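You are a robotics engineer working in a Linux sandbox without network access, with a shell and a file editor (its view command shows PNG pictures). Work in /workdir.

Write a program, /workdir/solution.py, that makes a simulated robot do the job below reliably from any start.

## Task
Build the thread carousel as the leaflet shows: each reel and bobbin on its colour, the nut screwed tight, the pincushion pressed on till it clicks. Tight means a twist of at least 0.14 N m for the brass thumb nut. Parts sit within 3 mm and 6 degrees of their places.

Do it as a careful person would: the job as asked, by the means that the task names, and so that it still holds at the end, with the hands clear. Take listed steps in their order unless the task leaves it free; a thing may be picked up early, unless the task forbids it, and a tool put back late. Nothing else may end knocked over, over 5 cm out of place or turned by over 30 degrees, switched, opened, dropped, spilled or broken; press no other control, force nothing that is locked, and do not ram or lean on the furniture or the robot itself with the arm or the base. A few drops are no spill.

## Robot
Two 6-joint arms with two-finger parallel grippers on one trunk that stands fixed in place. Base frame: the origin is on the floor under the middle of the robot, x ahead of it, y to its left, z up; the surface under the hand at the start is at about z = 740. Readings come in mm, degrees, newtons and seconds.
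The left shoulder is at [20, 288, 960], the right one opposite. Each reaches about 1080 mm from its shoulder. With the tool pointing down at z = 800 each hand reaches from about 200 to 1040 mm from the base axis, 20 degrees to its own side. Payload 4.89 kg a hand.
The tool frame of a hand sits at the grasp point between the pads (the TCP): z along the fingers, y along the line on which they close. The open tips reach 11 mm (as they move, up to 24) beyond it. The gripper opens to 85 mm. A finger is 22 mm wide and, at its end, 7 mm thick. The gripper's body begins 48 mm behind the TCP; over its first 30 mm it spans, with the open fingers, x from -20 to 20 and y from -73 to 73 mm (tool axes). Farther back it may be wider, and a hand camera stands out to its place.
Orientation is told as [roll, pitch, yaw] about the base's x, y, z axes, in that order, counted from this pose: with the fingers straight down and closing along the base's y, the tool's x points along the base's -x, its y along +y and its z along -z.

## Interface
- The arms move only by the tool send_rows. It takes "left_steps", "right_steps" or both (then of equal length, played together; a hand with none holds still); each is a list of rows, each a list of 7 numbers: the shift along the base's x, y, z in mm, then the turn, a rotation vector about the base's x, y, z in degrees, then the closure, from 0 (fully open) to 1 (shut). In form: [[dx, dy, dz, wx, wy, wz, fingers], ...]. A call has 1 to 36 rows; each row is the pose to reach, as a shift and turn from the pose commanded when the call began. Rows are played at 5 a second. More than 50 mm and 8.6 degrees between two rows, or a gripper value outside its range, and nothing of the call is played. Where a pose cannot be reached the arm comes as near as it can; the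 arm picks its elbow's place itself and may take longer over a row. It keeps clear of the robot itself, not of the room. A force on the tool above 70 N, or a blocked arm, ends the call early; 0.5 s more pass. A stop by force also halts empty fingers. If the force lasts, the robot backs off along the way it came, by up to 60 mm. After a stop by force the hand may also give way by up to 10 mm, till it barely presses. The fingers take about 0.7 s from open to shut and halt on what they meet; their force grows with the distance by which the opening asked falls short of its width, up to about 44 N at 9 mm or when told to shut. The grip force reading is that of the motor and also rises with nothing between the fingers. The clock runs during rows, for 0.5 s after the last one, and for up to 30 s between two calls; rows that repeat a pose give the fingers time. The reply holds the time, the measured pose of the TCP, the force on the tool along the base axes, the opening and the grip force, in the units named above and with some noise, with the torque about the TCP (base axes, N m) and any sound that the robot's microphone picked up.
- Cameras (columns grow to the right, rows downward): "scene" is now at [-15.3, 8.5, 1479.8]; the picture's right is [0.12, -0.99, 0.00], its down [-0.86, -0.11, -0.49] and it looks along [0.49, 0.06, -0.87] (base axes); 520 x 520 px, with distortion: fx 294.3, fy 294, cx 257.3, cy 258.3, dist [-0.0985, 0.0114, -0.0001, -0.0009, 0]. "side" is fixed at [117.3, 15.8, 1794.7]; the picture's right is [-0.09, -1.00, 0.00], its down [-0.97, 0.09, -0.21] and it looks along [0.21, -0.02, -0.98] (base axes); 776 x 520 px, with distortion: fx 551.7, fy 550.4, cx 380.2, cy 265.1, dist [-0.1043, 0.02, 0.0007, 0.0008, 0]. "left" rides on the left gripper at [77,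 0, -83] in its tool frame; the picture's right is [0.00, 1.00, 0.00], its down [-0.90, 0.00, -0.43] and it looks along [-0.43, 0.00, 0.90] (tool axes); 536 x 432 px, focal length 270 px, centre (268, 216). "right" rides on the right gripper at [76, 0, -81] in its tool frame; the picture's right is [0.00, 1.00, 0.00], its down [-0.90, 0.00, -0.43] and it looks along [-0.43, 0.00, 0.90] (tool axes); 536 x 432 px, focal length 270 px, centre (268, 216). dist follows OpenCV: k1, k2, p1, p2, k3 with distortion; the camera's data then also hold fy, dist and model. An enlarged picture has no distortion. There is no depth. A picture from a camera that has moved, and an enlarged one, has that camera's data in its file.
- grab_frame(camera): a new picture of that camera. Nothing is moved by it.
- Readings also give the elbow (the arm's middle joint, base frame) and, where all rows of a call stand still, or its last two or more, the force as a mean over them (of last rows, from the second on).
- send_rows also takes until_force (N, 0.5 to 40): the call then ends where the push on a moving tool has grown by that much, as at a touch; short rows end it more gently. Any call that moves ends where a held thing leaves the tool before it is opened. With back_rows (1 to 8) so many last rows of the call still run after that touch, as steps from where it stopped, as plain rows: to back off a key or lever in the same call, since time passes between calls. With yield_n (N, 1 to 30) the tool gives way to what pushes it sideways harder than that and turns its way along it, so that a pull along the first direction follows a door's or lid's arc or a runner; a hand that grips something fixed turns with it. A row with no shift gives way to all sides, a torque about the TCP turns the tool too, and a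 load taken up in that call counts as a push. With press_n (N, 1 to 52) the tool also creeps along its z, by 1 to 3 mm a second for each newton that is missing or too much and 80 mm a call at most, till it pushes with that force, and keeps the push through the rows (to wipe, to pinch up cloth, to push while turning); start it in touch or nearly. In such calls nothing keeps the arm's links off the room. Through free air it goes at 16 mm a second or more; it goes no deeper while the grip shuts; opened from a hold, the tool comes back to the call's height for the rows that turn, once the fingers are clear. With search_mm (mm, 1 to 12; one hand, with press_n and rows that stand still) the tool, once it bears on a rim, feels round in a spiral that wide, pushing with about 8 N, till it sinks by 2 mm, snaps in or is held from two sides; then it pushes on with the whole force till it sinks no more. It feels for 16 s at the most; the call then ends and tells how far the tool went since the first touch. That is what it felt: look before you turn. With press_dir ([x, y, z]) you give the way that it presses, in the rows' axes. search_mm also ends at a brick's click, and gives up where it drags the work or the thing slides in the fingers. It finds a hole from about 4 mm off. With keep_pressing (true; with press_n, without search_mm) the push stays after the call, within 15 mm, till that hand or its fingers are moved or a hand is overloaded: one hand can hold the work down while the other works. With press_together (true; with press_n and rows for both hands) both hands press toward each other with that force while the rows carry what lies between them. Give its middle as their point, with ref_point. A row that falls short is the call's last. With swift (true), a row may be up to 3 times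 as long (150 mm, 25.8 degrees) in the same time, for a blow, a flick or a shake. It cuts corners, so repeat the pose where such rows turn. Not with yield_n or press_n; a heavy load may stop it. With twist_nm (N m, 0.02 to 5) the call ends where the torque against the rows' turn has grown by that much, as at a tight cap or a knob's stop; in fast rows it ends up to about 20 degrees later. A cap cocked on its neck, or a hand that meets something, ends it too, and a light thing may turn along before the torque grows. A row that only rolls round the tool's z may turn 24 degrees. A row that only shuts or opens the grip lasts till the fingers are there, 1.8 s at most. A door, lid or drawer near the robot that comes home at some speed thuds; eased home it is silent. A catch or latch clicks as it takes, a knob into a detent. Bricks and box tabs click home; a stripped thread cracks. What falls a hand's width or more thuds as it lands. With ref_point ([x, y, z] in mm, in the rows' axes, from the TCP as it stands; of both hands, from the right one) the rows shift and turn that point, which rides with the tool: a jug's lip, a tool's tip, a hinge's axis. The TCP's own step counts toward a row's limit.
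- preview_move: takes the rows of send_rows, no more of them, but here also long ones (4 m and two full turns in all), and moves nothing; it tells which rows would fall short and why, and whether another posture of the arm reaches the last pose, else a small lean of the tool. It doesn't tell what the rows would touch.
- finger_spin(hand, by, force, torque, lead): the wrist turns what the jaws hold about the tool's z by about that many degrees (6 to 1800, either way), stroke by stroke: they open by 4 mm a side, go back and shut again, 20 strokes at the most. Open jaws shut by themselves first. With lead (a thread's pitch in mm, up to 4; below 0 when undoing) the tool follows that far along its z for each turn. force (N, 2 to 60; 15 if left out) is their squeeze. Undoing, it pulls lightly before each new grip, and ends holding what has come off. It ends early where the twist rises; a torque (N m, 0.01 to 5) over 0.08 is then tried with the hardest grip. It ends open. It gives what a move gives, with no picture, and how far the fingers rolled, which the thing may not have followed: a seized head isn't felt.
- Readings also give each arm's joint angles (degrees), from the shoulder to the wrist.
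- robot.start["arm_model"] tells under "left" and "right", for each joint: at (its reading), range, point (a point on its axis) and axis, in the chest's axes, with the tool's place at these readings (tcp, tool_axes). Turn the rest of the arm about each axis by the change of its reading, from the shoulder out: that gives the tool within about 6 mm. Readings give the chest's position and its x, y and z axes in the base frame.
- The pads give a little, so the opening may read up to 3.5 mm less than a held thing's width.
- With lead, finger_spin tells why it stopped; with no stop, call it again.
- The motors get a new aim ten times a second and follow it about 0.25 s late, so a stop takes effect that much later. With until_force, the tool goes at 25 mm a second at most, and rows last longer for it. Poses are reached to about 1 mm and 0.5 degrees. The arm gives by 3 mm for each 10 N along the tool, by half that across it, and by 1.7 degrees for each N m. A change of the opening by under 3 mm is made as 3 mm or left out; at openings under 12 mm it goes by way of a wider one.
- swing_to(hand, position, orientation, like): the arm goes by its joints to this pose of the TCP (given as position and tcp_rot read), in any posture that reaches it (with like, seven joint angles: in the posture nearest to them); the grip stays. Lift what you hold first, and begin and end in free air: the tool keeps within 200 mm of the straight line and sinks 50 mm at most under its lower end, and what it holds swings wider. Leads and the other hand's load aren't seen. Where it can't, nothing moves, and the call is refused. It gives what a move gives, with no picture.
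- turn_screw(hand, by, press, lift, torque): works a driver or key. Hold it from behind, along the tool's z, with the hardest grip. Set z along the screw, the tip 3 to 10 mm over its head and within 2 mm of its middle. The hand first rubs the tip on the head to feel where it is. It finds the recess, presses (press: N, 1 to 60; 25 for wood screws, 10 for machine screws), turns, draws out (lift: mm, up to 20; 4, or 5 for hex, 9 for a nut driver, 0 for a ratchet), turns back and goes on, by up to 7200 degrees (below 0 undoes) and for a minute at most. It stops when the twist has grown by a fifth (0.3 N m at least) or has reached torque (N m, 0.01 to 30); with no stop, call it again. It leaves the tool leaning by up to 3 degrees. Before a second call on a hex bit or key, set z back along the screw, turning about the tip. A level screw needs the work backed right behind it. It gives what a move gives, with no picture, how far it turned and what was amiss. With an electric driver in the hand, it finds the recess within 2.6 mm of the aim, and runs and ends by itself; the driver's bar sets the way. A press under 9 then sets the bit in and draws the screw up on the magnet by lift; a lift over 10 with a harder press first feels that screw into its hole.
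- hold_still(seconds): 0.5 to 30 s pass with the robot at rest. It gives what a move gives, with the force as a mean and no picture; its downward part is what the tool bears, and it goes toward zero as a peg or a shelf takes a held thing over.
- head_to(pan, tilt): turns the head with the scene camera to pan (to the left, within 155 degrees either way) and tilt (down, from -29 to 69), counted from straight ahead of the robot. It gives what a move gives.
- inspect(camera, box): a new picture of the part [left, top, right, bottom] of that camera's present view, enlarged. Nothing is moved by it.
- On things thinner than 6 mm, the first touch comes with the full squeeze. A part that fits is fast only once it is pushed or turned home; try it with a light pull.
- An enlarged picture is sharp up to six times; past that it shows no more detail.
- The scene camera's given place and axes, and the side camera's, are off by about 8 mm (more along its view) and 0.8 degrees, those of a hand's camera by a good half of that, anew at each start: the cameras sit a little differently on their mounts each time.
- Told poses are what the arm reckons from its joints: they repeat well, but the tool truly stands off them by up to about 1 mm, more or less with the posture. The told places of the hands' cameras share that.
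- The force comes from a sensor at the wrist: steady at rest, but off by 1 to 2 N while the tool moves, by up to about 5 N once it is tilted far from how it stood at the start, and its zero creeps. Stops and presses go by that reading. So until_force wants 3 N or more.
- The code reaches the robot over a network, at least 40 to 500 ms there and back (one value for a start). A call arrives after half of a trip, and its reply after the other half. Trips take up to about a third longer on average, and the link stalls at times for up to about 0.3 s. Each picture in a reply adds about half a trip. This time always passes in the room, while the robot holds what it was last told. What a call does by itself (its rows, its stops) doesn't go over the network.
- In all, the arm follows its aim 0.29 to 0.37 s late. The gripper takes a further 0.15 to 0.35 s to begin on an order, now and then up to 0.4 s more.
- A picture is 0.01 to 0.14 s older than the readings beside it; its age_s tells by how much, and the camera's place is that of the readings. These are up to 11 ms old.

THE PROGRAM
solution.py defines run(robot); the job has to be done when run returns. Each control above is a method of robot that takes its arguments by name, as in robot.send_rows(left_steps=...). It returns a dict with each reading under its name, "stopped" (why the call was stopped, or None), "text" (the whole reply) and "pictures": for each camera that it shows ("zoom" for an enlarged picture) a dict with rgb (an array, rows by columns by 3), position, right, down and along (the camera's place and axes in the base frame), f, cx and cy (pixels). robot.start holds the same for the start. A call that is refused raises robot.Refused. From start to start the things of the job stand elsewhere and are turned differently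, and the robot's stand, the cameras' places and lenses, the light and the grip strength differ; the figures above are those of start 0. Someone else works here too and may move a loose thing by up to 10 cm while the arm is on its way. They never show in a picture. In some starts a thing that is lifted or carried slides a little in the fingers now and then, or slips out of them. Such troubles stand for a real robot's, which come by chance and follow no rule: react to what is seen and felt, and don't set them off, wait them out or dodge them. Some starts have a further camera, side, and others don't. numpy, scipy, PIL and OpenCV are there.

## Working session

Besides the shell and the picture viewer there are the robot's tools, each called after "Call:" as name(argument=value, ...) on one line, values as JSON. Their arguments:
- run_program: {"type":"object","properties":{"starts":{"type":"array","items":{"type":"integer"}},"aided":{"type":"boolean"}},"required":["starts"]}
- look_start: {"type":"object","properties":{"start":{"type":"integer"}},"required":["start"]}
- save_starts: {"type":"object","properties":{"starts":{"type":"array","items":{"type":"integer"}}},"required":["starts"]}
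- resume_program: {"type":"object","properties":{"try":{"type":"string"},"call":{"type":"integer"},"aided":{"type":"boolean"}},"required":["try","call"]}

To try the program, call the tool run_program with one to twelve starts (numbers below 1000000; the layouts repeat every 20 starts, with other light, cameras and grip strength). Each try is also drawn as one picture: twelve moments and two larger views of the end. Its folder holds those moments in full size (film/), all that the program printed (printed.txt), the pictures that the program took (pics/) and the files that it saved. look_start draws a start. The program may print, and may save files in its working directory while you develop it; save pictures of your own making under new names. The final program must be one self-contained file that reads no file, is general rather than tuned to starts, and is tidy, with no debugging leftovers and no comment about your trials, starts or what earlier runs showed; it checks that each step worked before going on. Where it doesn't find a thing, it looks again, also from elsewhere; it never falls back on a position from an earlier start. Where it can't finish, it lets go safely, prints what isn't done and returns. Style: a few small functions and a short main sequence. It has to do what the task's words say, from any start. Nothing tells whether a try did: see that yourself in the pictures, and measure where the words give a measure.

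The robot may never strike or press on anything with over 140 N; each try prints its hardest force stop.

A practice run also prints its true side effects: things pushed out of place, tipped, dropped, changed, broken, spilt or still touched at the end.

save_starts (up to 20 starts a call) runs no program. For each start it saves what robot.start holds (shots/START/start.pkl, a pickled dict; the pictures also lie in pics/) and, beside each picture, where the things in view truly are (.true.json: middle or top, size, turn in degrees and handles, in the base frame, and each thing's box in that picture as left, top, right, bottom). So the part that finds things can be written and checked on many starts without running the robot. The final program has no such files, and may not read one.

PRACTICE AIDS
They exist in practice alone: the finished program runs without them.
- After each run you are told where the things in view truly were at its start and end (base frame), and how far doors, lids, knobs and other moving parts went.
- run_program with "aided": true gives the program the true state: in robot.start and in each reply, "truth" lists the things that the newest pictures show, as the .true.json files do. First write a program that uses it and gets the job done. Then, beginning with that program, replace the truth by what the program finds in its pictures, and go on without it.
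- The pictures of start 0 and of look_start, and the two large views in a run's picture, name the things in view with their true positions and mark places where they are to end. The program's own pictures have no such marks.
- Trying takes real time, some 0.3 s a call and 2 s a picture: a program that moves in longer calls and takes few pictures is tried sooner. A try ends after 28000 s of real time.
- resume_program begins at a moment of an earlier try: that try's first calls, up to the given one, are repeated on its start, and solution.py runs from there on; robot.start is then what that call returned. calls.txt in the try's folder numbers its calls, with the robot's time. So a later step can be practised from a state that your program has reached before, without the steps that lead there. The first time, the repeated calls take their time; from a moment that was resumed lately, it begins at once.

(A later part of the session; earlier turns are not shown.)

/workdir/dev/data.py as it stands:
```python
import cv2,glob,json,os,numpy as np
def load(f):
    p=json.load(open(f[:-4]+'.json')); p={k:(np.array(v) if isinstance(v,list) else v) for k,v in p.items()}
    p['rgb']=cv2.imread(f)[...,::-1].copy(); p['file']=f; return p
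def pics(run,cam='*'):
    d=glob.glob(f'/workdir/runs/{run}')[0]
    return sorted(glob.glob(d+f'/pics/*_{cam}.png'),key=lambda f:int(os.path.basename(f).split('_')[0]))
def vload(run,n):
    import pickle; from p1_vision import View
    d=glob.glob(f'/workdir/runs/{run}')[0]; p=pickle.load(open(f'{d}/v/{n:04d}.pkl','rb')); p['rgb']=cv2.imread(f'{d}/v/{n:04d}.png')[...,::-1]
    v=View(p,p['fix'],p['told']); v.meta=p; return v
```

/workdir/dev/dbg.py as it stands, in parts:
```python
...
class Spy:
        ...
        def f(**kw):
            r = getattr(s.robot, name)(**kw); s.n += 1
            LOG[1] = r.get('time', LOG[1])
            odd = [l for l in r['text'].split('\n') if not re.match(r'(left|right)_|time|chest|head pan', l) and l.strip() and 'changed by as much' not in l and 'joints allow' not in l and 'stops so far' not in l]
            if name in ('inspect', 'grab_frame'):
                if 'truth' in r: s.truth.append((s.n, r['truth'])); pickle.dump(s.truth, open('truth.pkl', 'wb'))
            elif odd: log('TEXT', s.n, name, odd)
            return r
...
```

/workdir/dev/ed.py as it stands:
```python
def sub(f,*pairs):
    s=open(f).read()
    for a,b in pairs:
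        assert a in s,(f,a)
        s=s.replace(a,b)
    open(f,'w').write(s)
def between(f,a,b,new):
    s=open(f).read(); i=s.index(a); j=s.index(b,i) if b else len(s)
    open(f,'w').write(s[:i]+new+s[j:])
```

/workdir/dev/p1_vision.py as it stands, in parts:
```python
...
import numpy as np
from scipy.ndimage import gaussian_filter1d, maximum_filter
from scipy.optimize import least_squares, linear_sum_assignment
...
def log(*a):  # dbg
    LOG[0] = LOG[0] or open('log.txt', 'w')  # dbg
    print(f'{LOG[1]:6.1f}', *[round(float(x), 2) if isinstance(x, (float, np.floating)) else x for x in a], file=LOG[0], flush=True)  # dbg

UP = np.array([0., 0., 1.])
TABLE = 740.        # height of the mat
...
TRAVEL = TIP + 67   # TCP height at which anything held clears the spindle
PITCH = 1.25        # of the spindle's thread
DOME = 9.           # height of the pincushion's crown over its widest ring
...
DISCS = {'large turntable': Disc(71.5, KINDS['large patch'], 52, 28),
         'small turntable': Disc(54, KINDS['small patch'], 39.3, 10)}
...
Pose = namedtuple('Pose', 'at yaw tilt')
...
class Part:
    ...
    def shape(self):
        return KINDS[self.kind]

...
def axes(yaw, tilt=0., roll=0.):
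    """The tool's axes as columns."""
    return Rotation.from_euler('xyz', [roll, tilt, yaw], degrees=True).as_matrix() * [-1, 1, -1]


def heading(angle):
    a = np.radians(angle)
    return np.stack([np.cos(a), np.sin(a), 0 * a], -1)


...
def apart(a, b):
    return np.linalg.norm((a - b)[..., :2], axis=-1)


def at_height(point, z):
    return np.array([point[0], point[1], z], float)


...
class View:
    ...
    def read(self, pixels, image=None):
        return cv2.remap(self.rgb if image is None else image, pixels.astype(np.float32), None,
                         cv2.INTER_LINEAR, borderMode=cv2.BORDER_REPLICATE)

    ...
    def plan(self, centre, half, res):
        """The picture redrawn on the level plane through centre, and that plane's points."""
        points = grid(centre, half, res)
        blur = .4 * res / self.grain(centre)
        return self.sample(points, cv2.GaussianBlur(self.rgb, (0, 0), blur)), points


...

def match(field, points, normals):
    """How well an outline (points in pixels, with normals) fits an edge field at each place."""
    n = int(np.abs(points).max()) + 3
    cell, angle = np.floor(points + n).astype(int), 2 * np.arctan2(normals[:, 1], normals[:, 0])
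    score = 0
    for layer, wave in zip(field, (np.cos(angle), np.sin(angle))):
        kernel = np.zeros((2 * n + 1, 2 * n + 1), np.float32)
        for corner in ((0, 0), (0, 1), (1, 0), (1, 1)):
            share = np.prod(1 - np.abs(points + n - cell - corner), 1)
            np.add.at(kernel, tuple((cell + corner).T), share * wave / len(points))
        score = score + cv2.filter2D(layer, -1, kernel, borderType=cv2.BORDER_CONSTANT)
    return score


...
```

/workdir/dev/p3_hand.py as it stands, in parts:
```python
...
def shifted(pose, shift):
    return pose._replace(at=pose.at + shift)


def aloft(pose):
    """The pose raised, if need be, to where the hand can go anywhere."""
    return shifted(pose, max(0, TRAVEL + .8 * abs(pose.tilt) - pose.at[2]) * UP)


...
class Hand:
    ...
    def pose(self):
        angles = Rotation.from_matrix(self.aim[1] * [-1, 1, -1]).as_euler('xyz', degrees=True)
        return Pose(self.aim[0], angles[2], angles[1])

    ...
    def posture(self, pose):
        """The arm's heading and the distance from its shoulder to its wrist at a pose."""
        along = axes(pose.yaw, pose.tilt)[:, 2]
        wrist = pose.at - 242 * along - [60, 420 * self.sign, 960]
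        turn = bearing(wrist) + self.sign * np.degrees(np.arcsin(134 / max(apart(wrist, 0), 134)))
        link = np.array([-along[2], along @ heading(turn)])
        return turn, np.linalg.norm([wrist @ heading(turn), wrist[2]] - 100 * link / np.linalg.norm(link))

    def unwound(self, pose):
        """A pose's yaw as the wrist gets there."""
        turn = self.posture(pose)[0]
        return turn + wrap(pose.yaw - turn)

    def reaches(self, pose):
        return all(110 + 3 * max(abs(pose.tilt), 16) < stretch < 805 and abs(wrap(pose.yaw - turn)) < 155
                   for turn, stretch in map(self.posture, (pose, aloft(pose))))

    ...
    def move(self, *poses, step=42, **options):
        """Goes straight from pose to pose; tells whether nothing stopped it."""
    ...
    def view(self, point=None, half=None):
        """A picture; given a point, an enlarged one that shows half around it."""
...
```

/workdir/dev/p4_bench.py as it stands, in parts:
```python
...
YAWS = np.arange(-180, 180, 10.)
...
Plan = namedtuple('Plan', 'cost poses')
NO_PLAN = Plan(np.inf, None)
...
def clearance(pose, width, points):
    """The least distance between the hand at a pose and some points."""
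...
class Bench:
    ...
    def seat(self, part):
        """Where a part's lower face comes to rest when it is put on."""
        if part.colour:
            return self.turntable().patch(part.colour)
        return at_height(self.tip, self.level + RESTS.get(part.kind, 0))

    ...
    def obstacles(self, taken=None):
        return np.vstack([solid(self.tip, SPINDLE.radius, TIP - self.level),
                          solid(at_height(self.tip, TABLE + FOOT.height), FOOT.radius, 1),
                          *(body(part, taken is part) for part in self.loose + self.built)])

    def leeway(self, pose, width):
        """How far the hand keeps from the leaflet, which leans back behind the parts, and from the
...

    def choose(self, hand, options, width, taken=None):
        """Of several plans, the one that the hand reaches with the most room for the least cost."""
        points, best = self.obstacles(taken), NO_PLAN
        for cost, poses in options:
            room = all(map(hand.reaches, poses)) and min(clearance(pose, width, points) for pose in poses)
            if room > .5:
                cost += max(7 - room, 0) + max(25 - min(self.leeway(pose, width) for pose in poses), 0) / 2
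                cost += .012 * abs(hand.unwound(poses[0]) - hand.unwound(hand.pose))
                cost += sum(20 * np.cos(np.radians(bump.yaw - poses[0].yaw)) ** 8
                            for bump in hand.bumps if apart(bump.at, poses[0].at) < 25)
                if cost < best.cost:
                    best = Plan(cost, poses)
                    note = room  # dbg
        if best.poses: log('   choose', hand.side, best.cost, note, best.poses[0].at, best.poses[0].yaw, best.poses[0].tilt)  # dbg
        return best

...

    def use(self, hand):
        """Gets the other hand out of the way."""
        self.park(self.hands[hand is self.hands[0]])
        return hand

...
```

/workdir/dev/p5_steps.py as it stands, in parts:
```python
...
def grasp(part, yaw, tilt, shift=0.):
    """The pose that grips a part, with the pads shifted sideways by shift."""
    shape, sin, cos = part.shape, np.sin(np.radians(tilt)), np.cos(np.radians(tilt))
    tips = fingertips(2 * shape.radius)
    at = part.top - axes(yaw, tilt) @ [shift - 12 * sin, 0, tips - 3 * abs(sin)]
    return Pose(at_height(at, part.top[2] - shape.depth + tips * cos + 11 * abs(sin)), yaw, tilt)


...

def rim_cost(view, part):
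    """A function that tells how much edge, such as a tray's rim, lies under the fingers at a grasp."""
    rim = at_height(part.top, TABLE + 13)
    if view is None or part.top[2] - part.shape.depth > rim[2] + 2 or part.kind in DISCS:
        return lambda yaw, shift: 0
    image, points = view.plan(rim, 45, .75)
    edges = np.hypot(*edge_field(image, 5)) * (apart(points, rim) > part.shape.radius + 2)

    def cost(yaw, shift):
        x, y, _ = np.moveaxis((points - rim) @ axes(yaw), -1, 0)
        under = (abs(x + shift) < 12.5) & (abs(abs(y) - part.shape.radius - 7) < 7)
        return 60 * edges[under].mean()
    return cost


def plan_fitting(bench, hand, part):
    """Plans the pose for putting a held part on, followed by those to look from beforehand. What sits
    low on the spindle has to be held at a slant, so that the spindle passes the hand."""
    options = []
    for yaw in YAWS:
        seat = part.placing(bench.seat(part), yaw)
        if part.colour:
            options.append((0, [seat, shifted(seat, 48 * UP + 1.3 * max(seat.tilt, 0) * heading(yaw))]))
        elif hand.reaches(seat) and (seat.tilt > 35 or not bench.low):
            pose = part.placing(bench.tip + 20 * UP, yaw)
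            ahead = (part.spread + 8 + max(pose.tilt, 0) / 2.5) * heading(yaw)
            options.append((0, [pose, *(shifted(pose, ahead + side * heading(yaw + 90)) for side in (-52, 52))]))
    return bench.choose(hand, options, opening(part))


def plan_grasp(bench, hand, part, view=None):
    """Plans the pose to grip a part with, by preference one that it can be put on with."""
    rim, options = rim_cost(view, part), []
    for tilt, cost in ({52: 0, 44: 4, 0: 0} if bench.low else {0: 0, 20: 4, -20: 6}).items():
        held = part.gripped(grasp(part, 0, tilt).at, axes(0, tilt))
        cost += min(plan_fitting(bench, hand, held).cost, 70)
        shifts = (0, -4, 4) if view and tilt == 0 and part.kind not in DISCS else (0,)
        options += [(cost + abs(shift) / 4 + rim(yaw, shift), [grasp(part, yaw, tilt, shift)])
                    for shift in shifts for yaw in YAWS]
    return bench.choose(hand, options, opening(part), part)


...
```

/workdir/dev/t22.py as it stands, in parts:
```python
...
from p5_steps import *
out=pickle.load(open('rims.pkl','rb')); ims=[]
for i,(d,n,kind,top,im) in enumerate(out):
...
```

View /tmp/a.png

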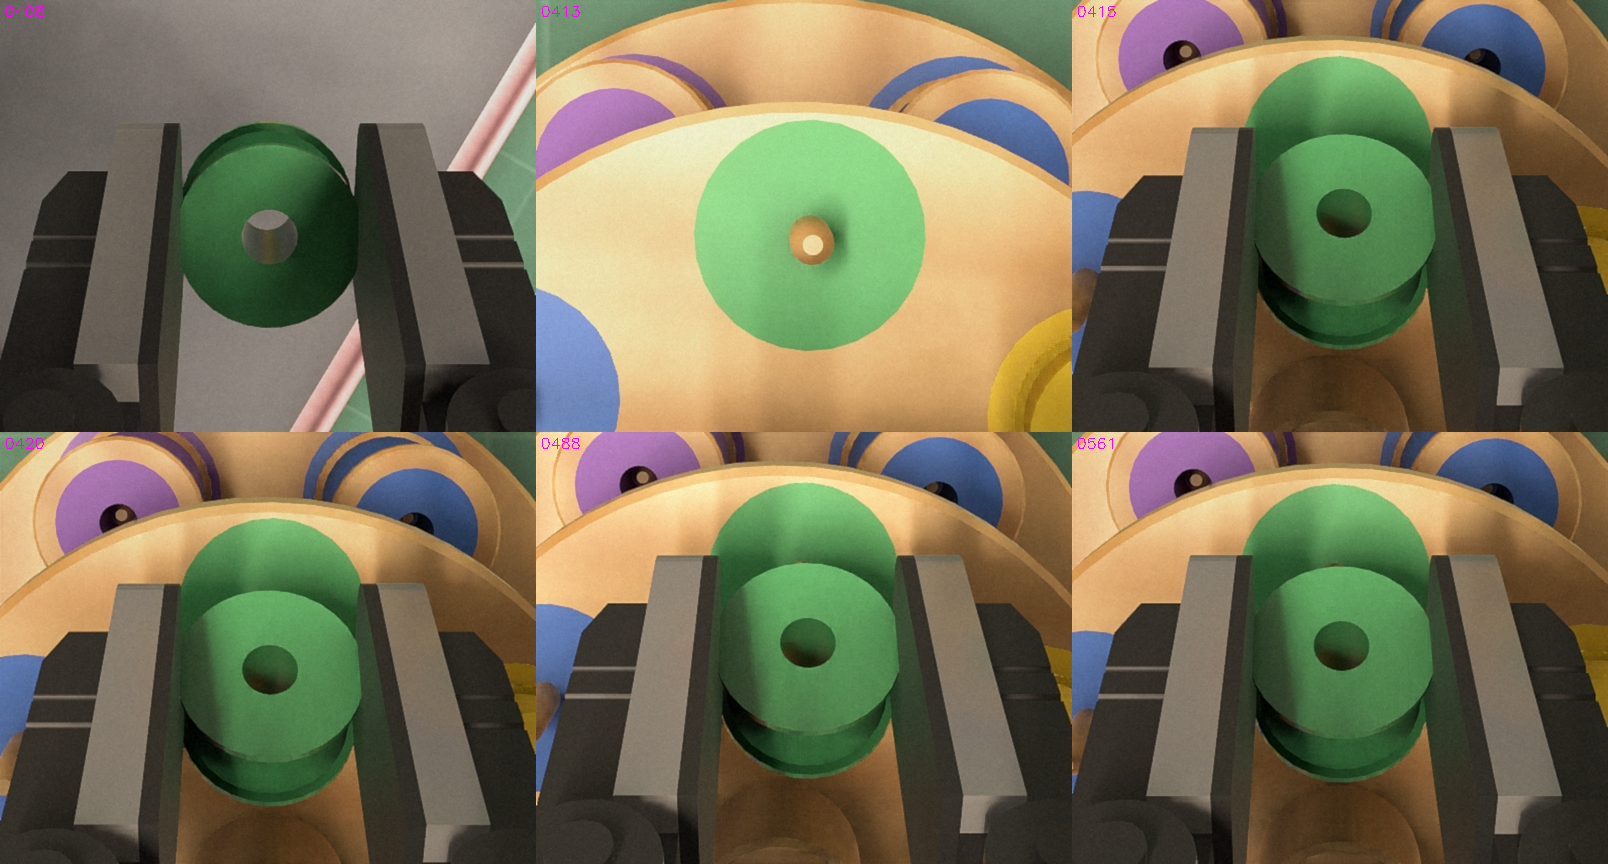

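```bash
cd /workdir; for d in runs/019*; do echo "== $d  misses $(grep -c MISSED $d/log.txt) lost $(grep -c LOST $d/log.txt)"; grep " twist " $d/log.txt | awk '{printf "%s:%s ", $3,$4} END{print "", $(NF-1), $NF}'; grep -E " press |heard" $d/log.txt | cut -c1-170; done; grep -l "slipped\|askew" runs/*/printed.txt
```

```text
== runs/019_start1  misses 1 lost 0
531:finger_spin 3.5:0.15 3.5:0.13 3.5:0.17 3.5:0.17 3.5:0.19 3.5:0.26  42.7 29.6
1140.0 TEXT 578 send_rows ['heard: snap']
1140.0    press 28 [0.76 0.31 0.37] [-5.6  4.1 28.9] heard: snap
== runs/019_start10  misses 21 lost 0
763:finger_spin 3.5:0.15 3.5:0.14 3.5:0.18 3.5:0.2 3.5:0.22  30.4 29.2
1631.0 TEXT 810 send_rows ['heard: snap']
1631.0    press 28 [-0.09 -0.41 -0.31] [-4.7  1.4 27.1] heard: snap
== runs/019_start11  misses 0 lost 0
510:finger_spin 3.5:0.15 3.5:0.19 3.5:0.22  23.7 29.6
 989.0 TEXT 552 send_rows ['heard: snap']
 989.0    press 28 [ 0.59  0.08 -0.02] [-4.  -2.8 27.9] heard: snap
== runs/019_start12  misses 0 lost 0
== runs/019_start13  misses 0 lost 0
== runs/019_start15  misses 3 lost 0
559:finger_spin 3.5:0.09 3.5:0.14 3.5:0.14 3.5:0.17 3.5:0.18 3.5:0.19 3.5:0.23  26.4 29.5
1326.5 TEXT 607 send_rows ['heard: snap']
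1326.5    press 28 [ 0.47 -0.1   0.99] [-4.   2.9 28.5] heard: snap
== runs/019_start2  misses 1 lost 0
535:finger_spin 3.5:0.17 3.5:0.16 3.5:0.21  38.9 29.2
1140.0 TEXT 579 send_rows ['heard: snap']
1140.0    press 28 [ 0.39 -0.14  0.28] [-5.1  3.1 27.9] heard: snap
== runs/019_start3  misses 1 lost 0
512:finger_spin 3.5:0.1 3.5:0.11 3.5:0.17 3.5:0.18 3.5:0.17 3.5:0.2 3.5:0.24  35.6 29.2
1072.3 TEXT 560 send_rows ['heard: snap']
1072.3    press 28 [ 0.09 -0.34  0.49] [-4.6  3.1 27.7] heard: snap
== runs/019_start4  misses 5 lost 0
535:finger_spin 3.5:0.16 3.5:0.19 3.5:0.19 3.5:0.23  30.4 29.0
1157.9 TEXT 600 send_rows ['heard: snap']
1157.9    press 28 [0.21 0.26 0.48] [-4.3  3.  27.7] heard: snap
== runs/019_start6  misses 1 lost 0
529:finger_spin 3.5:0.12 3.5:0.15 3.5:0.19 3.5:0.21  30.2 29.5
1113.9 TEXT 574 send_rows ['heard: snap']
1113.9    press 28 [0.37 0.36 1.37] [-5.8  3.1 28.5] heard: snap
== runs/019_start7  misses 0 lost 0
541:finger_spin 3.5:0.16 3.5:0.19 3.5:0.24  34.7 29.5
1069.9 TEXT 585 send_rows ['heard: snap']
1069.9    press 28 [0.69 0.38 0.59] [-5.5  2.6 28.3] heard: snap
== runs/019_start9  misses 1 lost 0
536:finger_spin 3.5:0.11 3.5:0.14 3.5:0.15 3.5:0.17 3.5:0.18 3.5:0.2 3.5:0.22  26.9 29.1
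1215.1 TEXT 584 send_rows ['heard: snap']
1215.1    press 28 [ 0.04 -0.2   0.47] [-5.2  0.8 27.5] heard: snap
runs/015_start0/printed.txtawk: cmd. line:1: fatal: attempt to access field -1
awk: cmd. line:1: fatal: attempt to access field -1
```

```bash
cd /workdir; for d in runs/019*; do [ $d = runs/019_start10 ] && continue; echo "== $d"; awk '/STEP/{s=$0} /hold /{h=$0} /STOP/{m=$0} /MISSED/{print s; print h; print m}' $d/log.txt | cut -c1-170; done; cat runs/015_start0/printed.txt
```

```text
== runs/019_start1
 588.0 STEP the orange bobbin
 613.1    hold bobbin 0.63 [-0.58  0.01 15.84] moved [ 0.06 -0.   -0.09] [0.07 0.01 0.  ] [0.03 0.37] 0.92
 617.0   move right [368.37  75.24 885.38] -20.0 0.7 err [-0.07  0.16  6.32] [-0.1 -0.1 -0.2] F [ 0.1 -0.2  0.3] w 20.3 STOP
== runs/019_start11
== runs/019_start12
== runs/019_start13
== runs/019_start15
 105.8 STEP the large turntable
 138.3    hold large turntable 0.64 [ 2.6   0.02 12.04] moved [-0.1  -0.   -0.02] [0.01 0.06 0.01] [-0.08  0.06] 0.81
 143.1   move left [415.74  88.75 938.93] -60.0 52.29 err [0.16 0.25 4.67] [ 0.   -0.19 -0.2 ] F [ 2.4 -0.4  1.8] w 25.6 STOP
 105.8 STEP the large turntable
 146.0    hold large turntable 0.66 [ 2.53  0.01 12.12] moved [-0.06 -0.01  0.08] [-0.04 -0.01 -0.05] [-0.02 -0.45] 0.82
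 150.8   move left [415.05  89.95 939.05] -60.0 52.22 err [ 0.45 -1.15  4.85] [0.3  0.28 0.5 ] F [ 3.  -1.   2.8] w 25.6 STOP
 986.9 STEP the nut
1024.1    hold nut 0.52 [ 0.34  0.02 12.41] moved [-0.03 -0.01  0.05] [-0.18  0.03 -0.  ] [-0.44  0.62] 0.71
1028.8   move right [410.46  98.63 933.62] 70.0 0.27 err [-0.06  0.07  5.68] [ 0.1  -0.07  0.1 ] F [0.1 0.8 1. ] w 29.5 STOP
== runs/019_start2
 516.7 STEP the red bobbin
 544.8    hold bobbin 0.57 [-1.87 -0.1  22.92] moved [ 0.15 -0.13  4.89] [29.03  0.27 24.52] [-36.18   0.11] 0.62
 551.2   move right [388.66  30.96 881.  ] 0.0 59.55 err [0.14 0.24 7.3 ] [0.5  0.05 0.3 ] F [-0.6  0.9 -0.8] w 20.4 STOP
== runs/019_start3
 758.6 STEP the nut
 787.3    hold nut 0.5 [-0.17 -0.15 12.78] moved [ 0.06 -0.01 -0.05] [-0.02 -0.24  0.  ] [-0.41 -0.74] 0.7
 791.3   move right [457.72 137.7  934.04] -20.0 0.34 err [-0.52  0.4   5.36] [ 0.   -0.04  0.1 ] F [-1.   0.1  0.1] w 29.6 STOP
== runs/019_start4
 823.3 STEP the nut
 852.7    hold nut 0.52 [ 0.7   0.05 11.74] moved [ 0.07  0.   -0.06] [-0.13  0.17  0.  ] [-0.18  0.88] 0.67
 857.0   move right [469.6  127.45 933.4 ] 10.0 0.12 err [-0.2   0.05  4.8 ] [ 0.   -0.02  0.  ] F [0.4 0.  0.1] w 29.7 STOP
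1072.9 STEP the pincushion
1104.1    hold pincushion 0.53 [-0.43  0.03  5.18] moved [-0.04  0.03  0.17] [-0.16 -0.18 -0.  ] [ 0.04 -0.21] 0.63
1108.4   move right [468.15 127.43 939.17] -50.0 0.91 err [0.25 0.17 4.03] [0.   0.19 0.1 ] F [ 1.2  0.1 -1.1] w 44.4 STOP
1072.9 STEP the pincushion
1110.9    hold pincushion 0.55 [-0.42  0.06  5.14] moved [ 0.01  0.03 -0.03] [ 0.22 -0.02  0.  ] [-0.11 -0.05] 0.64
1115.0   move right [467.24 128.46 939.13] -50.0 1.14 err [0.36 0.04 5.27] [ 0.   -0.04  0.1 ] F [2.1 0.1 0.3] w 44.4 STOP
1072.9 STEP the pincushion
1117.5    hold pincushion 0.59 [-0.35  0.05  5.08] moved [ 0.07 -0.01 -0.06] [ 0.53 -0.02  0.01] [-0.47  0.35] 0.65
1121.6   move right [469.11 126.22 939.07] -50.0 1.67 err [-0.11 -0.22  4.03] [ 0.3  -0.17 -0.4 ] F [ 1.1  0.2 -0.7] w 44.4 STOP
1072.9 STEP the pincushion
1124.2    hold pincushion 0.52 [-0.27 -0.02  5.18] moved [ 0.09 -0.06  0.1 ] [-0.07 -0.31 -0.  ] [-0.06 -0.32] 0.63
1128.2   move right [468.68 128.5  939.17] -50.0 1.6 err [-0.18 -0.3   5.23] [-0.2  0.1  0.1] F [ 1.2 -0.7 -0.3] w 44.4 STOP
== runs/019_start6
 806.0 STEP the nut
 836.0    hold nut 0.42 [ 0.54 -0.09 12.57] moved [ 0.21 -0.01 -0.19] [-0.28  0.06 -0.  ] [-0.33 -0.74] 0.66
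 840.2   move right [666.01 138.27 935.03] -60.0 -0.18 err [-0.51  0.63  4.77] [-0.1  -0.02  0.2 ] F [ 0.1  0.9 -0.3] w 29.5 STOP
== runs/019_start7
== runs/019_start9
 884.5 STEP the nut
 918.9    hold nut 0.54 [ 0.22 -0.07 12.09] moved [ 0.15  0.02 -0.17] [0.06 0.03 0.  ] [ 0.37 -0.25] 0.69
 923.2   move right [395.02 124.36 933.42] 80.0 0.28 err [-0.02 -0.26  4.98] [ 0.1  -0.08 -0.1 ] F [-0.5 -0.6 -0.8] w 29.6 STOP
Traceback (most recent call last):
  File "solution.py", line 1140, in run
    hand.check_hold()
    ~~~~~~~~~~~~~~~^^
  File "solution.py", line 641, in check_hold
    raise Trouble(f'the {self.part.kind} sits askew between the fingers')
<run_path>.Trouble: the pincushion sits askew between the fingers
```

```bash
cd /workdir; for d in runs/019* runs/018* runs/016*; do echo "== $d"; python3 - $d <<'E'
import sys,re,numpy as np
for l in open(sys.argv[1]+'/log.txt'):
    if ' hold ' in l:
        v=[np.array(x.split(),float) for x in re.findall(r'\[([^\]]*)\]',l)]
        if abs(v[1]).max()>1.4 and 'bobbin' not in l or abs(v[2]).max()>5: print(l[:150].rstrip())
    if 'TROUBLE' in l and 'held up' not in l and 'green bobbin' not in l: print(l.rstrip())
    if 'TEXT' in l and 'snap' not in l and 'finger_spin' not in l and 'other arm' not in l and 'push' not in l: print(l[:220].rstrip())
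E
done 2>&1 | cut -c1-230 | head -90
```

```text
== runs/019_start1
 125.8    hold large turntable 0.44 [ 0.27  0.02 13.62] moved [-2.05 -0.02  1.43] [ 0.05 -0.    0.06] [0.07 0.03] 0.81
 197.6 TROUBLE the orange reel it is no longer where it was
== runs/019_start10
== runs/019_start11
 327.2    hold reel 0.49 [-1.9  -0.02 14.19] moved [-2.36 -0.26  4.51] [2.38 0.02 0.93] [-0.02 -2.55] 0.96
== runs/019_start12
 574.0 TROUBLE the red bobbin the hand touched something on its way down
 597.3 TROUBLE the red bobbin the hand touched something on its way down
 620.4 TROUBLE the red bobbin the hand touched something on its way down
== runs/019_start13
== runs/019_start15
 319.4 TROUBLE the green reel it is no longer where it was
 917.5 TROUBLE the collar the fingers did not close on it
== runs/019_start2
 544.8    hold bobbin 0.57 [-1.87 -0.1  22.92] moved [ 0.15 -0.13  4.89] [29.03  0.27 24.52] [-36.18   0.11] 0.62
 553.7    hold bobbin 0.49 [-0.2  -0.04 20.77] moved [ 1.67  0.06 -2.14] [3.6  0.07 7.24] [-8.02  0.21] 0.82
 777.6 TROUBLE the collar the fingers did not close on it
== runs/019_start3
== runs/019_start4
 215.0    hold reel 0.64 [ 0.24 -0.01  4.8 ] moved [ 0.01 -0.5  -1.63] [-0.52  0.12  0.  ] [0.32 0.43] 0.92
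 358.2 TROUBLE the purple reel it is no longer where it was
== runs/019_start6
 426.5 TROUBLE the ring it is no longer where it was
== runs/019_start7
 180.6 TROUBLE the orange reel it is no longer where it was
== runs/019_start9
 262.8 TROUBLE the yellow reel it is no longer where it was
== runs/018_start0
== runs/016_start1
 128.7    hold large turntable 0.44 [-1.51  0.01 15.66] moved [-3.07  0.02  4.3 ] [-0.69 -1.02 -0.96] [-0.41 -1.2 ] 0.73
 488.5 TEXT 287 send_rows ["left hand out of reach, approached as far as the arm can: row 2 (row 2: the arm would meet the robot's body; short by 4.0 mm and 0.0 degrees)"]
 491.7 TROUBLE the small turntable the fingers did not close on it
 523.7 TEXT 306 send_rows ["left hand out of reach, approached as far as the arm can: row 2 (row 2: the arm would meet the robot's body; short by 5.0 mm and 0.0 degrees)"]
 526.7 TROUBLE the small turntable the fingers did not close on it
 561.2 TEXT 325 send_rows ["left hand out of reach, approached as far as the arm can: row 2 (row 2: the arm would meet the robot's body; short by 5.0 mm and 0.0 degrees)"]
 564.6 TROUBLE the small turntable the fingers did not close on it
 598.7 TEXT 344 send_rows ["left hand out of reach, approached as far as the arm can: row 3 (row 3: the arm would meet the robot's body; short by 5.0 mm and 0.0 degrees)"]
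 601.9 TROUBLE the small turntable the fingers did not close on it
 637.1 TEXT 363 send_rows ["left hand out of reach, approached as far as the arm can: row 2 (row 2: the arm would meet the robot's body; short by 4.0 mm and 0.0 degrees)"]
 640.3 TROUBLE the small turntable the fingers did not close on it
 676.3 TEXT 383 send_rows ["left hand out of reach, approached as far as the arm can: row 2 (row 2: the arm would meet the robot's body; short by 5.0 mm and 0.0 degrees)"]
 679.2 TROUBLE the small turntable the fingers did not close on it
 711.2 TEXT 402 send_rows ["left hand out of reach, approached as far as the arm can: row 2 (row 2: the arm would meet the robot's body; short by 3.0 mm and 0.0 degrees)"]
 714.4 TROUBLE the small turntable the fingers did not close on it
== runs/016_start10
 452.6 TEXT 236 send_rows ['right hand out of reach, approached as far as the arm can: row 12 (row 12: joint 3 at its end (1 is at the shoulder); short by 12.0 mm and 7.0 degrees)']
 452.6 TROUBLE the purple reel a move was refused: row 1 steps farther than a row can; nothing moved
 455.2 TEXT 237 send_rows ['right hand out of reach, approached as far as the arm can: row 2 (row 2: joint 3 at its end (1 is at the shoulder); short by 20.0 mm and 0.0 degrees)']
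 456.6 TEXT 238 send_rows ['right hand out of reach, approached as far as the arm can: row 1 (row 1: joint 3 at its end (1 is at the shoulder); short by 6.0 mm and 4.0 degrees)']
 517.4 TEXT 260 send_rows ['right hand out of reach, approached as far as the arm can: row 11 (row 11: joint 3 at its end (1 is at the shoulder); short by 4.0 mm and 3.0 degrees)']
 517.4 TROUBLE the purple reel a move was refused: row 1 steps farther than a row can; nothing moved
 521.9 TEXT 261 send_rows ['right hand out of reach, approached as far as the arm can: row 16 (row 16: joint 6 at its end (1 is at the shoulder); short by 9.0 mm and 9.0 degrees)']
 521.9 TROUBLE the purple reel a move was refused: row 1 steps farther than a row can; nothing moved
 525.9 TEXT 262 send_rows ['right hand out of reach, approached as far as the arm can: row 13 (row 13: joint 3 at its end (1 is at the shoulder); short by 2.0 mm and 9.0 degrees)']
 525.9 TROUBLE the purple reel a move was refused: row 1 steps farther than a row can; nothing moved
 529.8 TEXT 263 send_rows ['right hand out of reach, approached as far as the arm can: row 13 (row 13: joint 6 at its end (1 is at the shoulder); short by 2.0 mm and 9.0 degrees)']
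 529.8 TROUBLE letting go a move was refused: row 1 steps farther than a row can; nothing moved
 535.4 TEXT 265 send_rows ['right hand out of reach, approached as far as the arm can: row 9 (row 9: joint 3 at its end (1 is at the shoulder); short by 2.0 mm and 6.0 degrees)']
 535.4 TROUBLE letting go a move was refused: row 1 steps farther than a row can; nothing moved
== runs/016_start5
  69.0    hold ring 0.64 [-7.47 -0.06 19.95] moved [-2.3  -0.08  1.8 ] [-0.05 -0.85 -0.06] [-0.73  0.28] 0.95
 211.9 TROUBLE the yellow reel it is no longer where it was
 294.2    hold reel 0.47 [-0.21  0.    9.78] moved [ 0.13 -0.05  3.14] [-0.31 -0.22  0.  ] [0.1  0.22] 0.94
 329.1    hold reel 0.51 [-1.34 -0.   13.34] moved [-1.54 -0.07  3.43] [ 0.43 -0.35  0.15] [ 0.42 -0.51] 0.92
 517.5 TROUBLE the red bobbin its peg is no longer where it was
 569.7 TROUBLE the red bobbin its peg is no longer where it was
 621.7 TROUBLE the red bobbin its peg is no longer where it was
 673.7 TROUBLE the red bobbin its peg is no longer where it was
1283.3 TROUBLE pressing the pincushion home it does not click
1302.5 TROUBLE pressing the pincushion home it does not click
1321.9 TROUBLE pressing the pincushion home it does not click
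1341.0 TROUBLE pressing the pincushion home it does not click
1360.1 TROUBLE pressing the pincushion home it does not click
1379.0 TROUBLE pressing the pincushion home it does not click
== runs/016_start8
  61.4    hold ring 0.76 [-4.88  0.02 15.44] moved [ 0.5   0.16 -2.39] [ 1.18 -0.16  1.56] [1.79 0.81] 0.76
 312.3    hold reel 0.46 [ 0.46 -0.01 11.09] moved [-0.01 -0.    3.68] [-0.38  0.07  0.  ] [-0.12  0.6 ] 0.93
1002.1    hold pincushion 0.45 [0.17 0.11 5.38] moved [-0.56  0.24  1.65] [0.54 1.09 0.02] [0.12 0.76] 0.62
1056.9 TROUBLE pressing the pincushion home it does not click
1075.5 TROUBLE pressing the pincushion home it does not click
1094.0 TROUBLE pressing the pincushion home it does not click
1112.4 TROUBLE pressing the pincushion home it does not click
1130.7 TROUBLE pressing the pincushion home it does not click
1149.2 TROUBLE pressing the pincushion home it does not click
```

```bash
cd /workdir/dev; cat ed.py; cat > e1.py <<'E'
from ed import sub, between
# parking
between('p4_bench.py', "    def choose(self", "    def use(self", '''    def other(self, hand):
        return self.hands[hand is self.hands[0]]

    def berth(self, hand):
        """Where a hand waits while the other one works."""
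        return np.array([400, 495 * hand.sign - 45 + (0 if self.home is None else self.home[1]), 1060])

    def allows(self, hand, pose):
        """Whether a hand reaches a pose without coming near the waiting one."""
        wrist, berth = pose.at - WRIST * axes(pose.yaw, pose.tilt)[:, 2], self.berth(self.other(hand))
        return hand.reaches(pose) and all(hand.sign * (point - berth)[1] > 230 for point in (wrist, pose.at))

    def choose(self, hand, options, width, taken=None):
        """Of several plans, the one that the hand reaches with the most room for the least cost."""
        points, best = self.obstacles(taken), NO_PLAN
        for cost, poses in sorted(options, key=lambda option: option[0]):
            if cost >= best.cost or not all(self.allows(hand, pose) for pose in poses):
                continue
            room = min(clearance(pose, width, points) for pose in poses)
            cost += max(7 - room, 0) + max(25 - min(self.leeway(pose, width) for pose in poses), 0) / 2
            cost += .012 * abs(hand.unwound(poses[0]) - hand.unwound(hand.pose))
            for bump in hand.bumps:
                alike, gap = np.cos(np.radians(bump.yaw - poses[0].yaw)), apart(bump.at, poses[0].at)
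                cost += 12 * alike ** 8 * (gap < 25) + 12 * (alike > .99 and gap < 2.5)
            if room > .5 and cost < best.cost:
                best = Plan(cost, poses)
                note = room  # dbg
        if best.poses: log('   choose', hand.side, best.cost, note, best.poses[0].at, best.poses[0].yaw, best.poses[0].tilt)  # dbg
        return best

    def park(self, hand):
        if np.linalg.norm(hand.tcp - self.berth(hand)) > 40:
            hand.move(aloft(hand.pose), Pose(self.berth(hand), 0, 0))

''')
sub('p4_bench.py', "self.park(self.hands[hand is self.hands[0]])", "self.park(self.other(hand))")
sub('p3_hand.py', "pose.at - 242 * along", "pose.at - WRIST * along")
sub('p1_vision.py', "PITCH = 1.25 ", "WRIST = 242.        # from the TCP back to the arm's wrist\nPITCH = 1.25 ")
# rim
between('p5_steps.py', "def rim_cost", "def plan_fitting", '''def rim_cost(view, part):
    """A function that tells how much of a tray's rim, or the like, lies under the fingers at a grasp."""
    rim, radius = at_height(part.top, TABLE + 13), part.shape.radius
    if view is None or part.top[2] - part.shape.depth > rim[2] + 2 or part.kind in DISCS:
        return lambda yaw, shift: 0
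    image, points = view.plan(rim, 45, .75)
    raised = bands(image, apart(points, rim) > radius + 2.5)

    def cost(yaw, shift):
        x, y, _ = np.moveaxis((points - rim) @ axes(yaw), -1, 0)
        return 300 * raised[(abs(x - shift) < 12.5) & (abs(abs(y) - radius - 6.5) < 6.5)].mean()
    return cost


''')
sub('p1_vision.py', "def match(field,", '''def bands(image, where):
    """Marks the broad bands of strong edges, leaving out thin lines and the borders of shadows."""
    image = np.log(cv2.medianBlur(image.astype(np.uint8), 5).astype(np.float32) + 20)
    strong = where & (np.hypot(cv2.Sobel(image, -1, 1, 0), cv2.Sobel(image, -1, 0, 1)).max(-1) > .44)
    filled = cv2.morphologyEx(strong.astype(np.uint8), cv2.MORPH_CLOSE, np.ones((11, 11)))
    return cv2.morphologyEx(filled, cv2.MORPH_OPEN, np.ones((5, 5)))


def match(field,''')
sub('p5_steps.py', "shifts = (0, -4, 4) if", "shifts = (0, -3, 3, -6, 6) if")
sub('p5_steps.py', "abs(shift) / 4", "abs(shift) / 3")
sub('p5_steps.py', "options.append((0, [seat, shifted(seat, 48 * UP + 1.3 * max(seat.tilt, 0) * heading(yaw))]))",
    "options.append((0, [seat, shifted(seat, 48 * UP + max(seat.tilt, 0) * (UP + heading(yaw)))]))")
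E
python3 e1.py; python3 - <<'E'
import sys; sys.path.insert(0,'/workdir/dev')
from p5_steps import *
p=Part('bobbin',np.array([0,0,752.]))
g=grasp(p,0,0,4); print(g, (g.at-p.top)@axes(0))
E
```

```text
def sub(f,*pairs):
    s=open(f).read()
    for a,b in pairs:
        assert a in s,(f,a)
        s=s.replace(a,b)
    open(f,'w').write(s)
def between(f,a,b,new):
    s=open(f).read(); i=s.index(a); j=s.index(b,i) if b else len(s)
    open(f,'w').write(s[:i]+new+s[j:])
Pose(at=array([  4.  ,   0.  , 766.53]), yaw=0, tilt=0) [ -4.     0.   -14.53]Traceback (most recent call last):
  File "/workdir/dev/e1.py", line 38, in <module>
    sub('p4_bench.py', "self.park(self.hands[hand is self.hands[0]])", "self.park(self.other(hand))")
    ~~~^^^^^^^^^^^^^^^^^^^^^^^^^^^^^^^^^^^^^^^^^^^^^^^^^^^^^^^^^^^^^^^^^^^^^^^^^^^^^^^^^^^^^^^^^^^^^^
  File "/workdir/dev/ed.py", line 3, in sub
    for a,b in pairs:
        ^^^
ValueError: too many values to unpack (expected 2)
```

```bash
cd /workdir/dev; cat >> ed.py <<'E'
def rep(f,a,b): sub(f,(a,b))
E
python3 - <<'E'
s=open('e1.py').read()
s=s[s.index("sub('p4_bench.py', \"self.park"):].replace("sub('","rep('").replace("abs(x - shift)","abs(x + shift)")
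open('e1.py','w').write("from ed import rep, between\n"+s)
E
python3 e1.py; cat > t23.py <<'E'
import pickle,numpy as np,cv2
from p5_steps import *
from data import vload
out=pickle.load(open('rims.pkl','rb')); ims=[]
for i,(d,n,kind,top,im) in enumerate(out):
    p=Part(kind,top); f=rim_cost(vload(d,n),p); r=p.shape.radius
    if f(0,0)+f(90,0)+f(40,0)+f(-40,0)==0: continue
    c,y,s=min((f(y,s)+abs(s)/3+.012*abs(y),y,s) for y in YAWS[9:27] for s in (0,-3,3,-6,6))
    x=cv2.resize(im.astype(np.uint8)[...,::-1],None,fx=1.5,fy=1.5); g=grasp(p,y,0,s)
    for sg in (1,-1):
        q=np.array([[a,sg*b,0] for a,b in ((-11,r+4),(11,r+4),(11,r+11.5),(-11,r+11.5))])@axes(y).T+g.at-top
        cv2.polylines(x,[(q[:,1::-1]*2+90.5).round().astype(np.int32)],True,(255,0,0))
    cv2.putText(x,f'{i} c{c:.1f} y{y:.0f} s{s}',(2,10),0,.4,(255,0,255)); ims.append(x)
while len(ims)%10: ims.append(ims[0]*0)
cv2.imwrite('/tmp/a.png',np.vstack([np.hstack(ims[i:i+10]) for i in range(0,len(ims),10)]))
E
python3 t23.py
```

```text
(no output)
```

View /tmp/a.png

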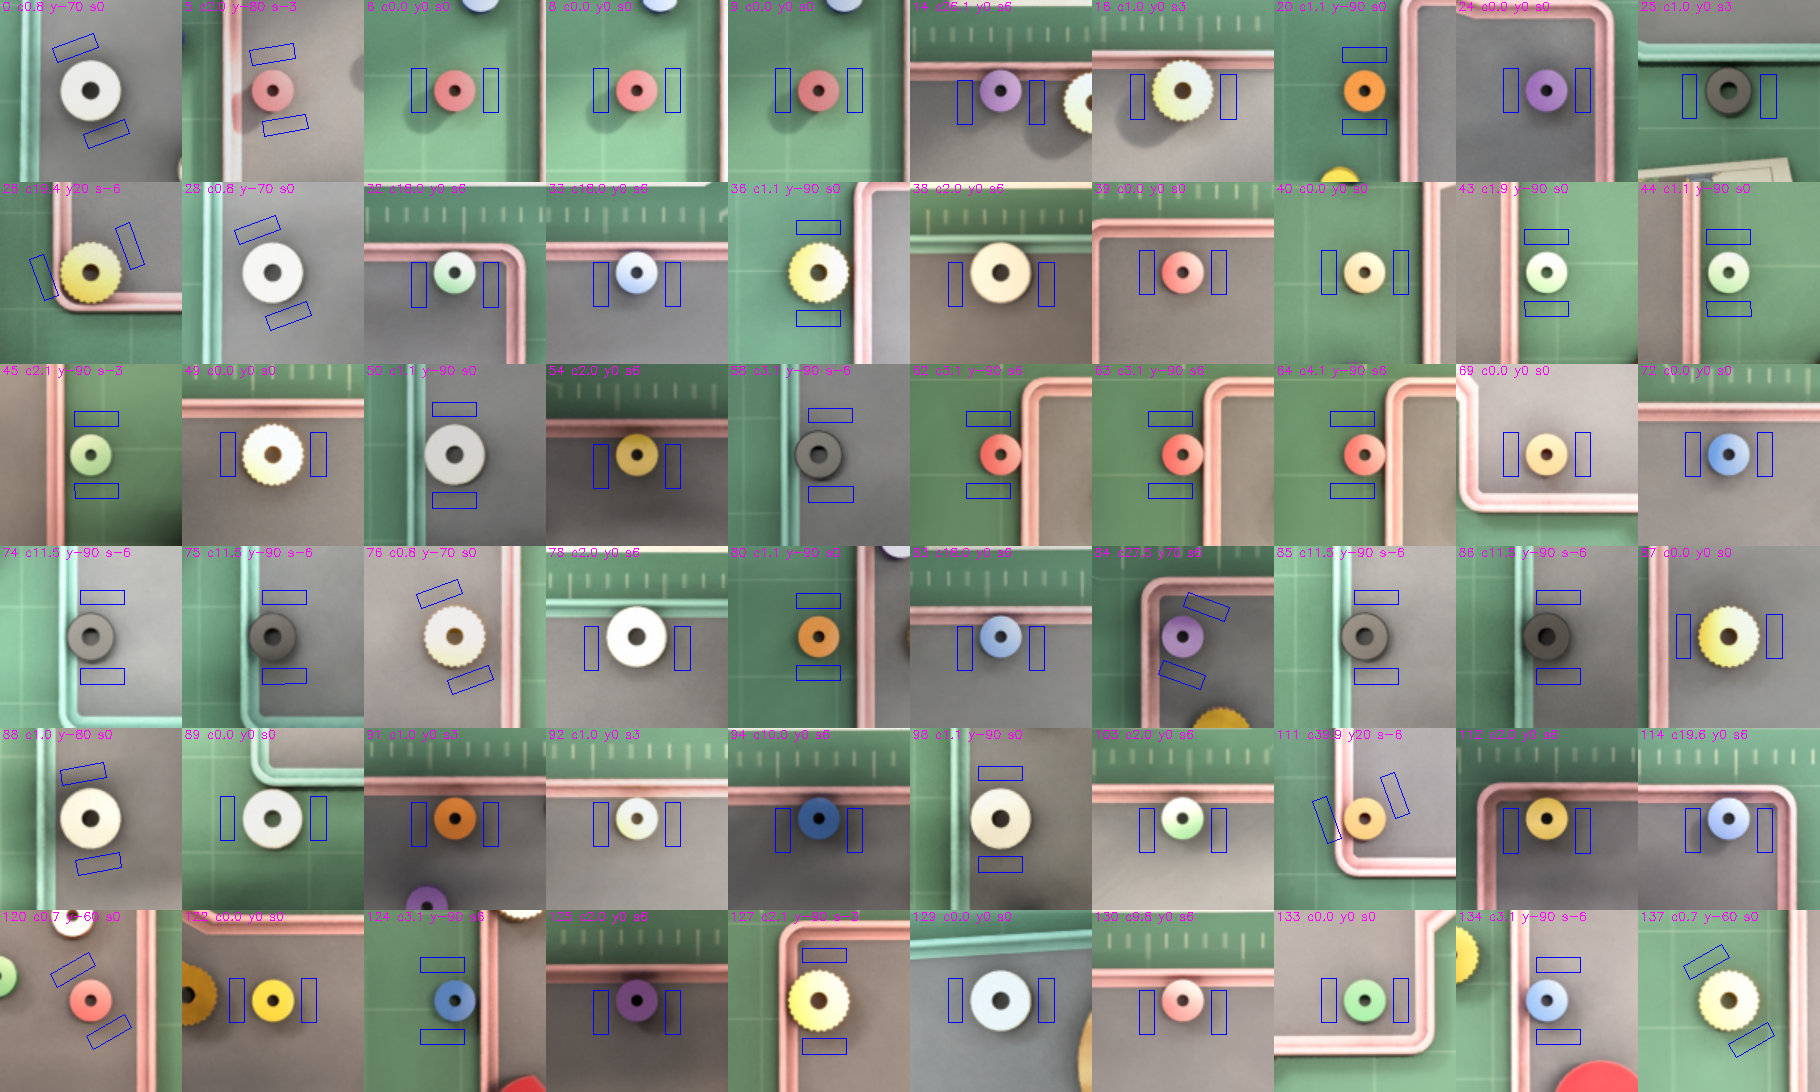

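```bash
cd /workdir/dev; cat > e1.py <<'E'
from ed import rep, between
between('p1_vision.py', "def bands(", "def match(field,", '''def floor_around(image, gap):
    """Marks the floor around a thing, up to broad bands of strong edges such as a tray's rim; gap is
    each pixel's distance from the thing."""
    image = np.log(cv2.medianBlur(image.astype(np.uint8), 5).astype(np.float32) + 20)
    edges = (gap > 2.5) & (np.hypot(cv2.Sobel(image, -1, 1, 0), cv2.Sobel(image, -1, 0, 1)).max(-1) > .44)
    bands = cv2.morphologyEx(edges.astype(np.uint8), cv2.MORPH_CLOSE, np.ones((11, 11)))
    regions = label((gap > 2.5) & (cv2.morphologyEx(bands, cv2.MORPH_OPEN, np.ones((5, 5))) == 0))[0]
    return (gap <= 2.5) | (regions == np.bincount(regions[(regions > 0) & (gap < 7)], minlength=1).argmax())


''')
rep('p1_vision.py', "gaussian_filter1d, maximum", "gaussian_filter1d, label, maximum")
rep('p5_steps.py', "raised = bands(image, apart(points, rim) > radius + 2.5)", "raised = ~floor_around(image, apart(points, rim) - radius)")
rep('p5_steps.py', "return 300 * raised[(abs(x + shift) < 12.5)", "return 200 * raised[(abs(x + shift) < 12)")
E
python3 e1.py; python3 t23.py
```

```text
(no output)
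```

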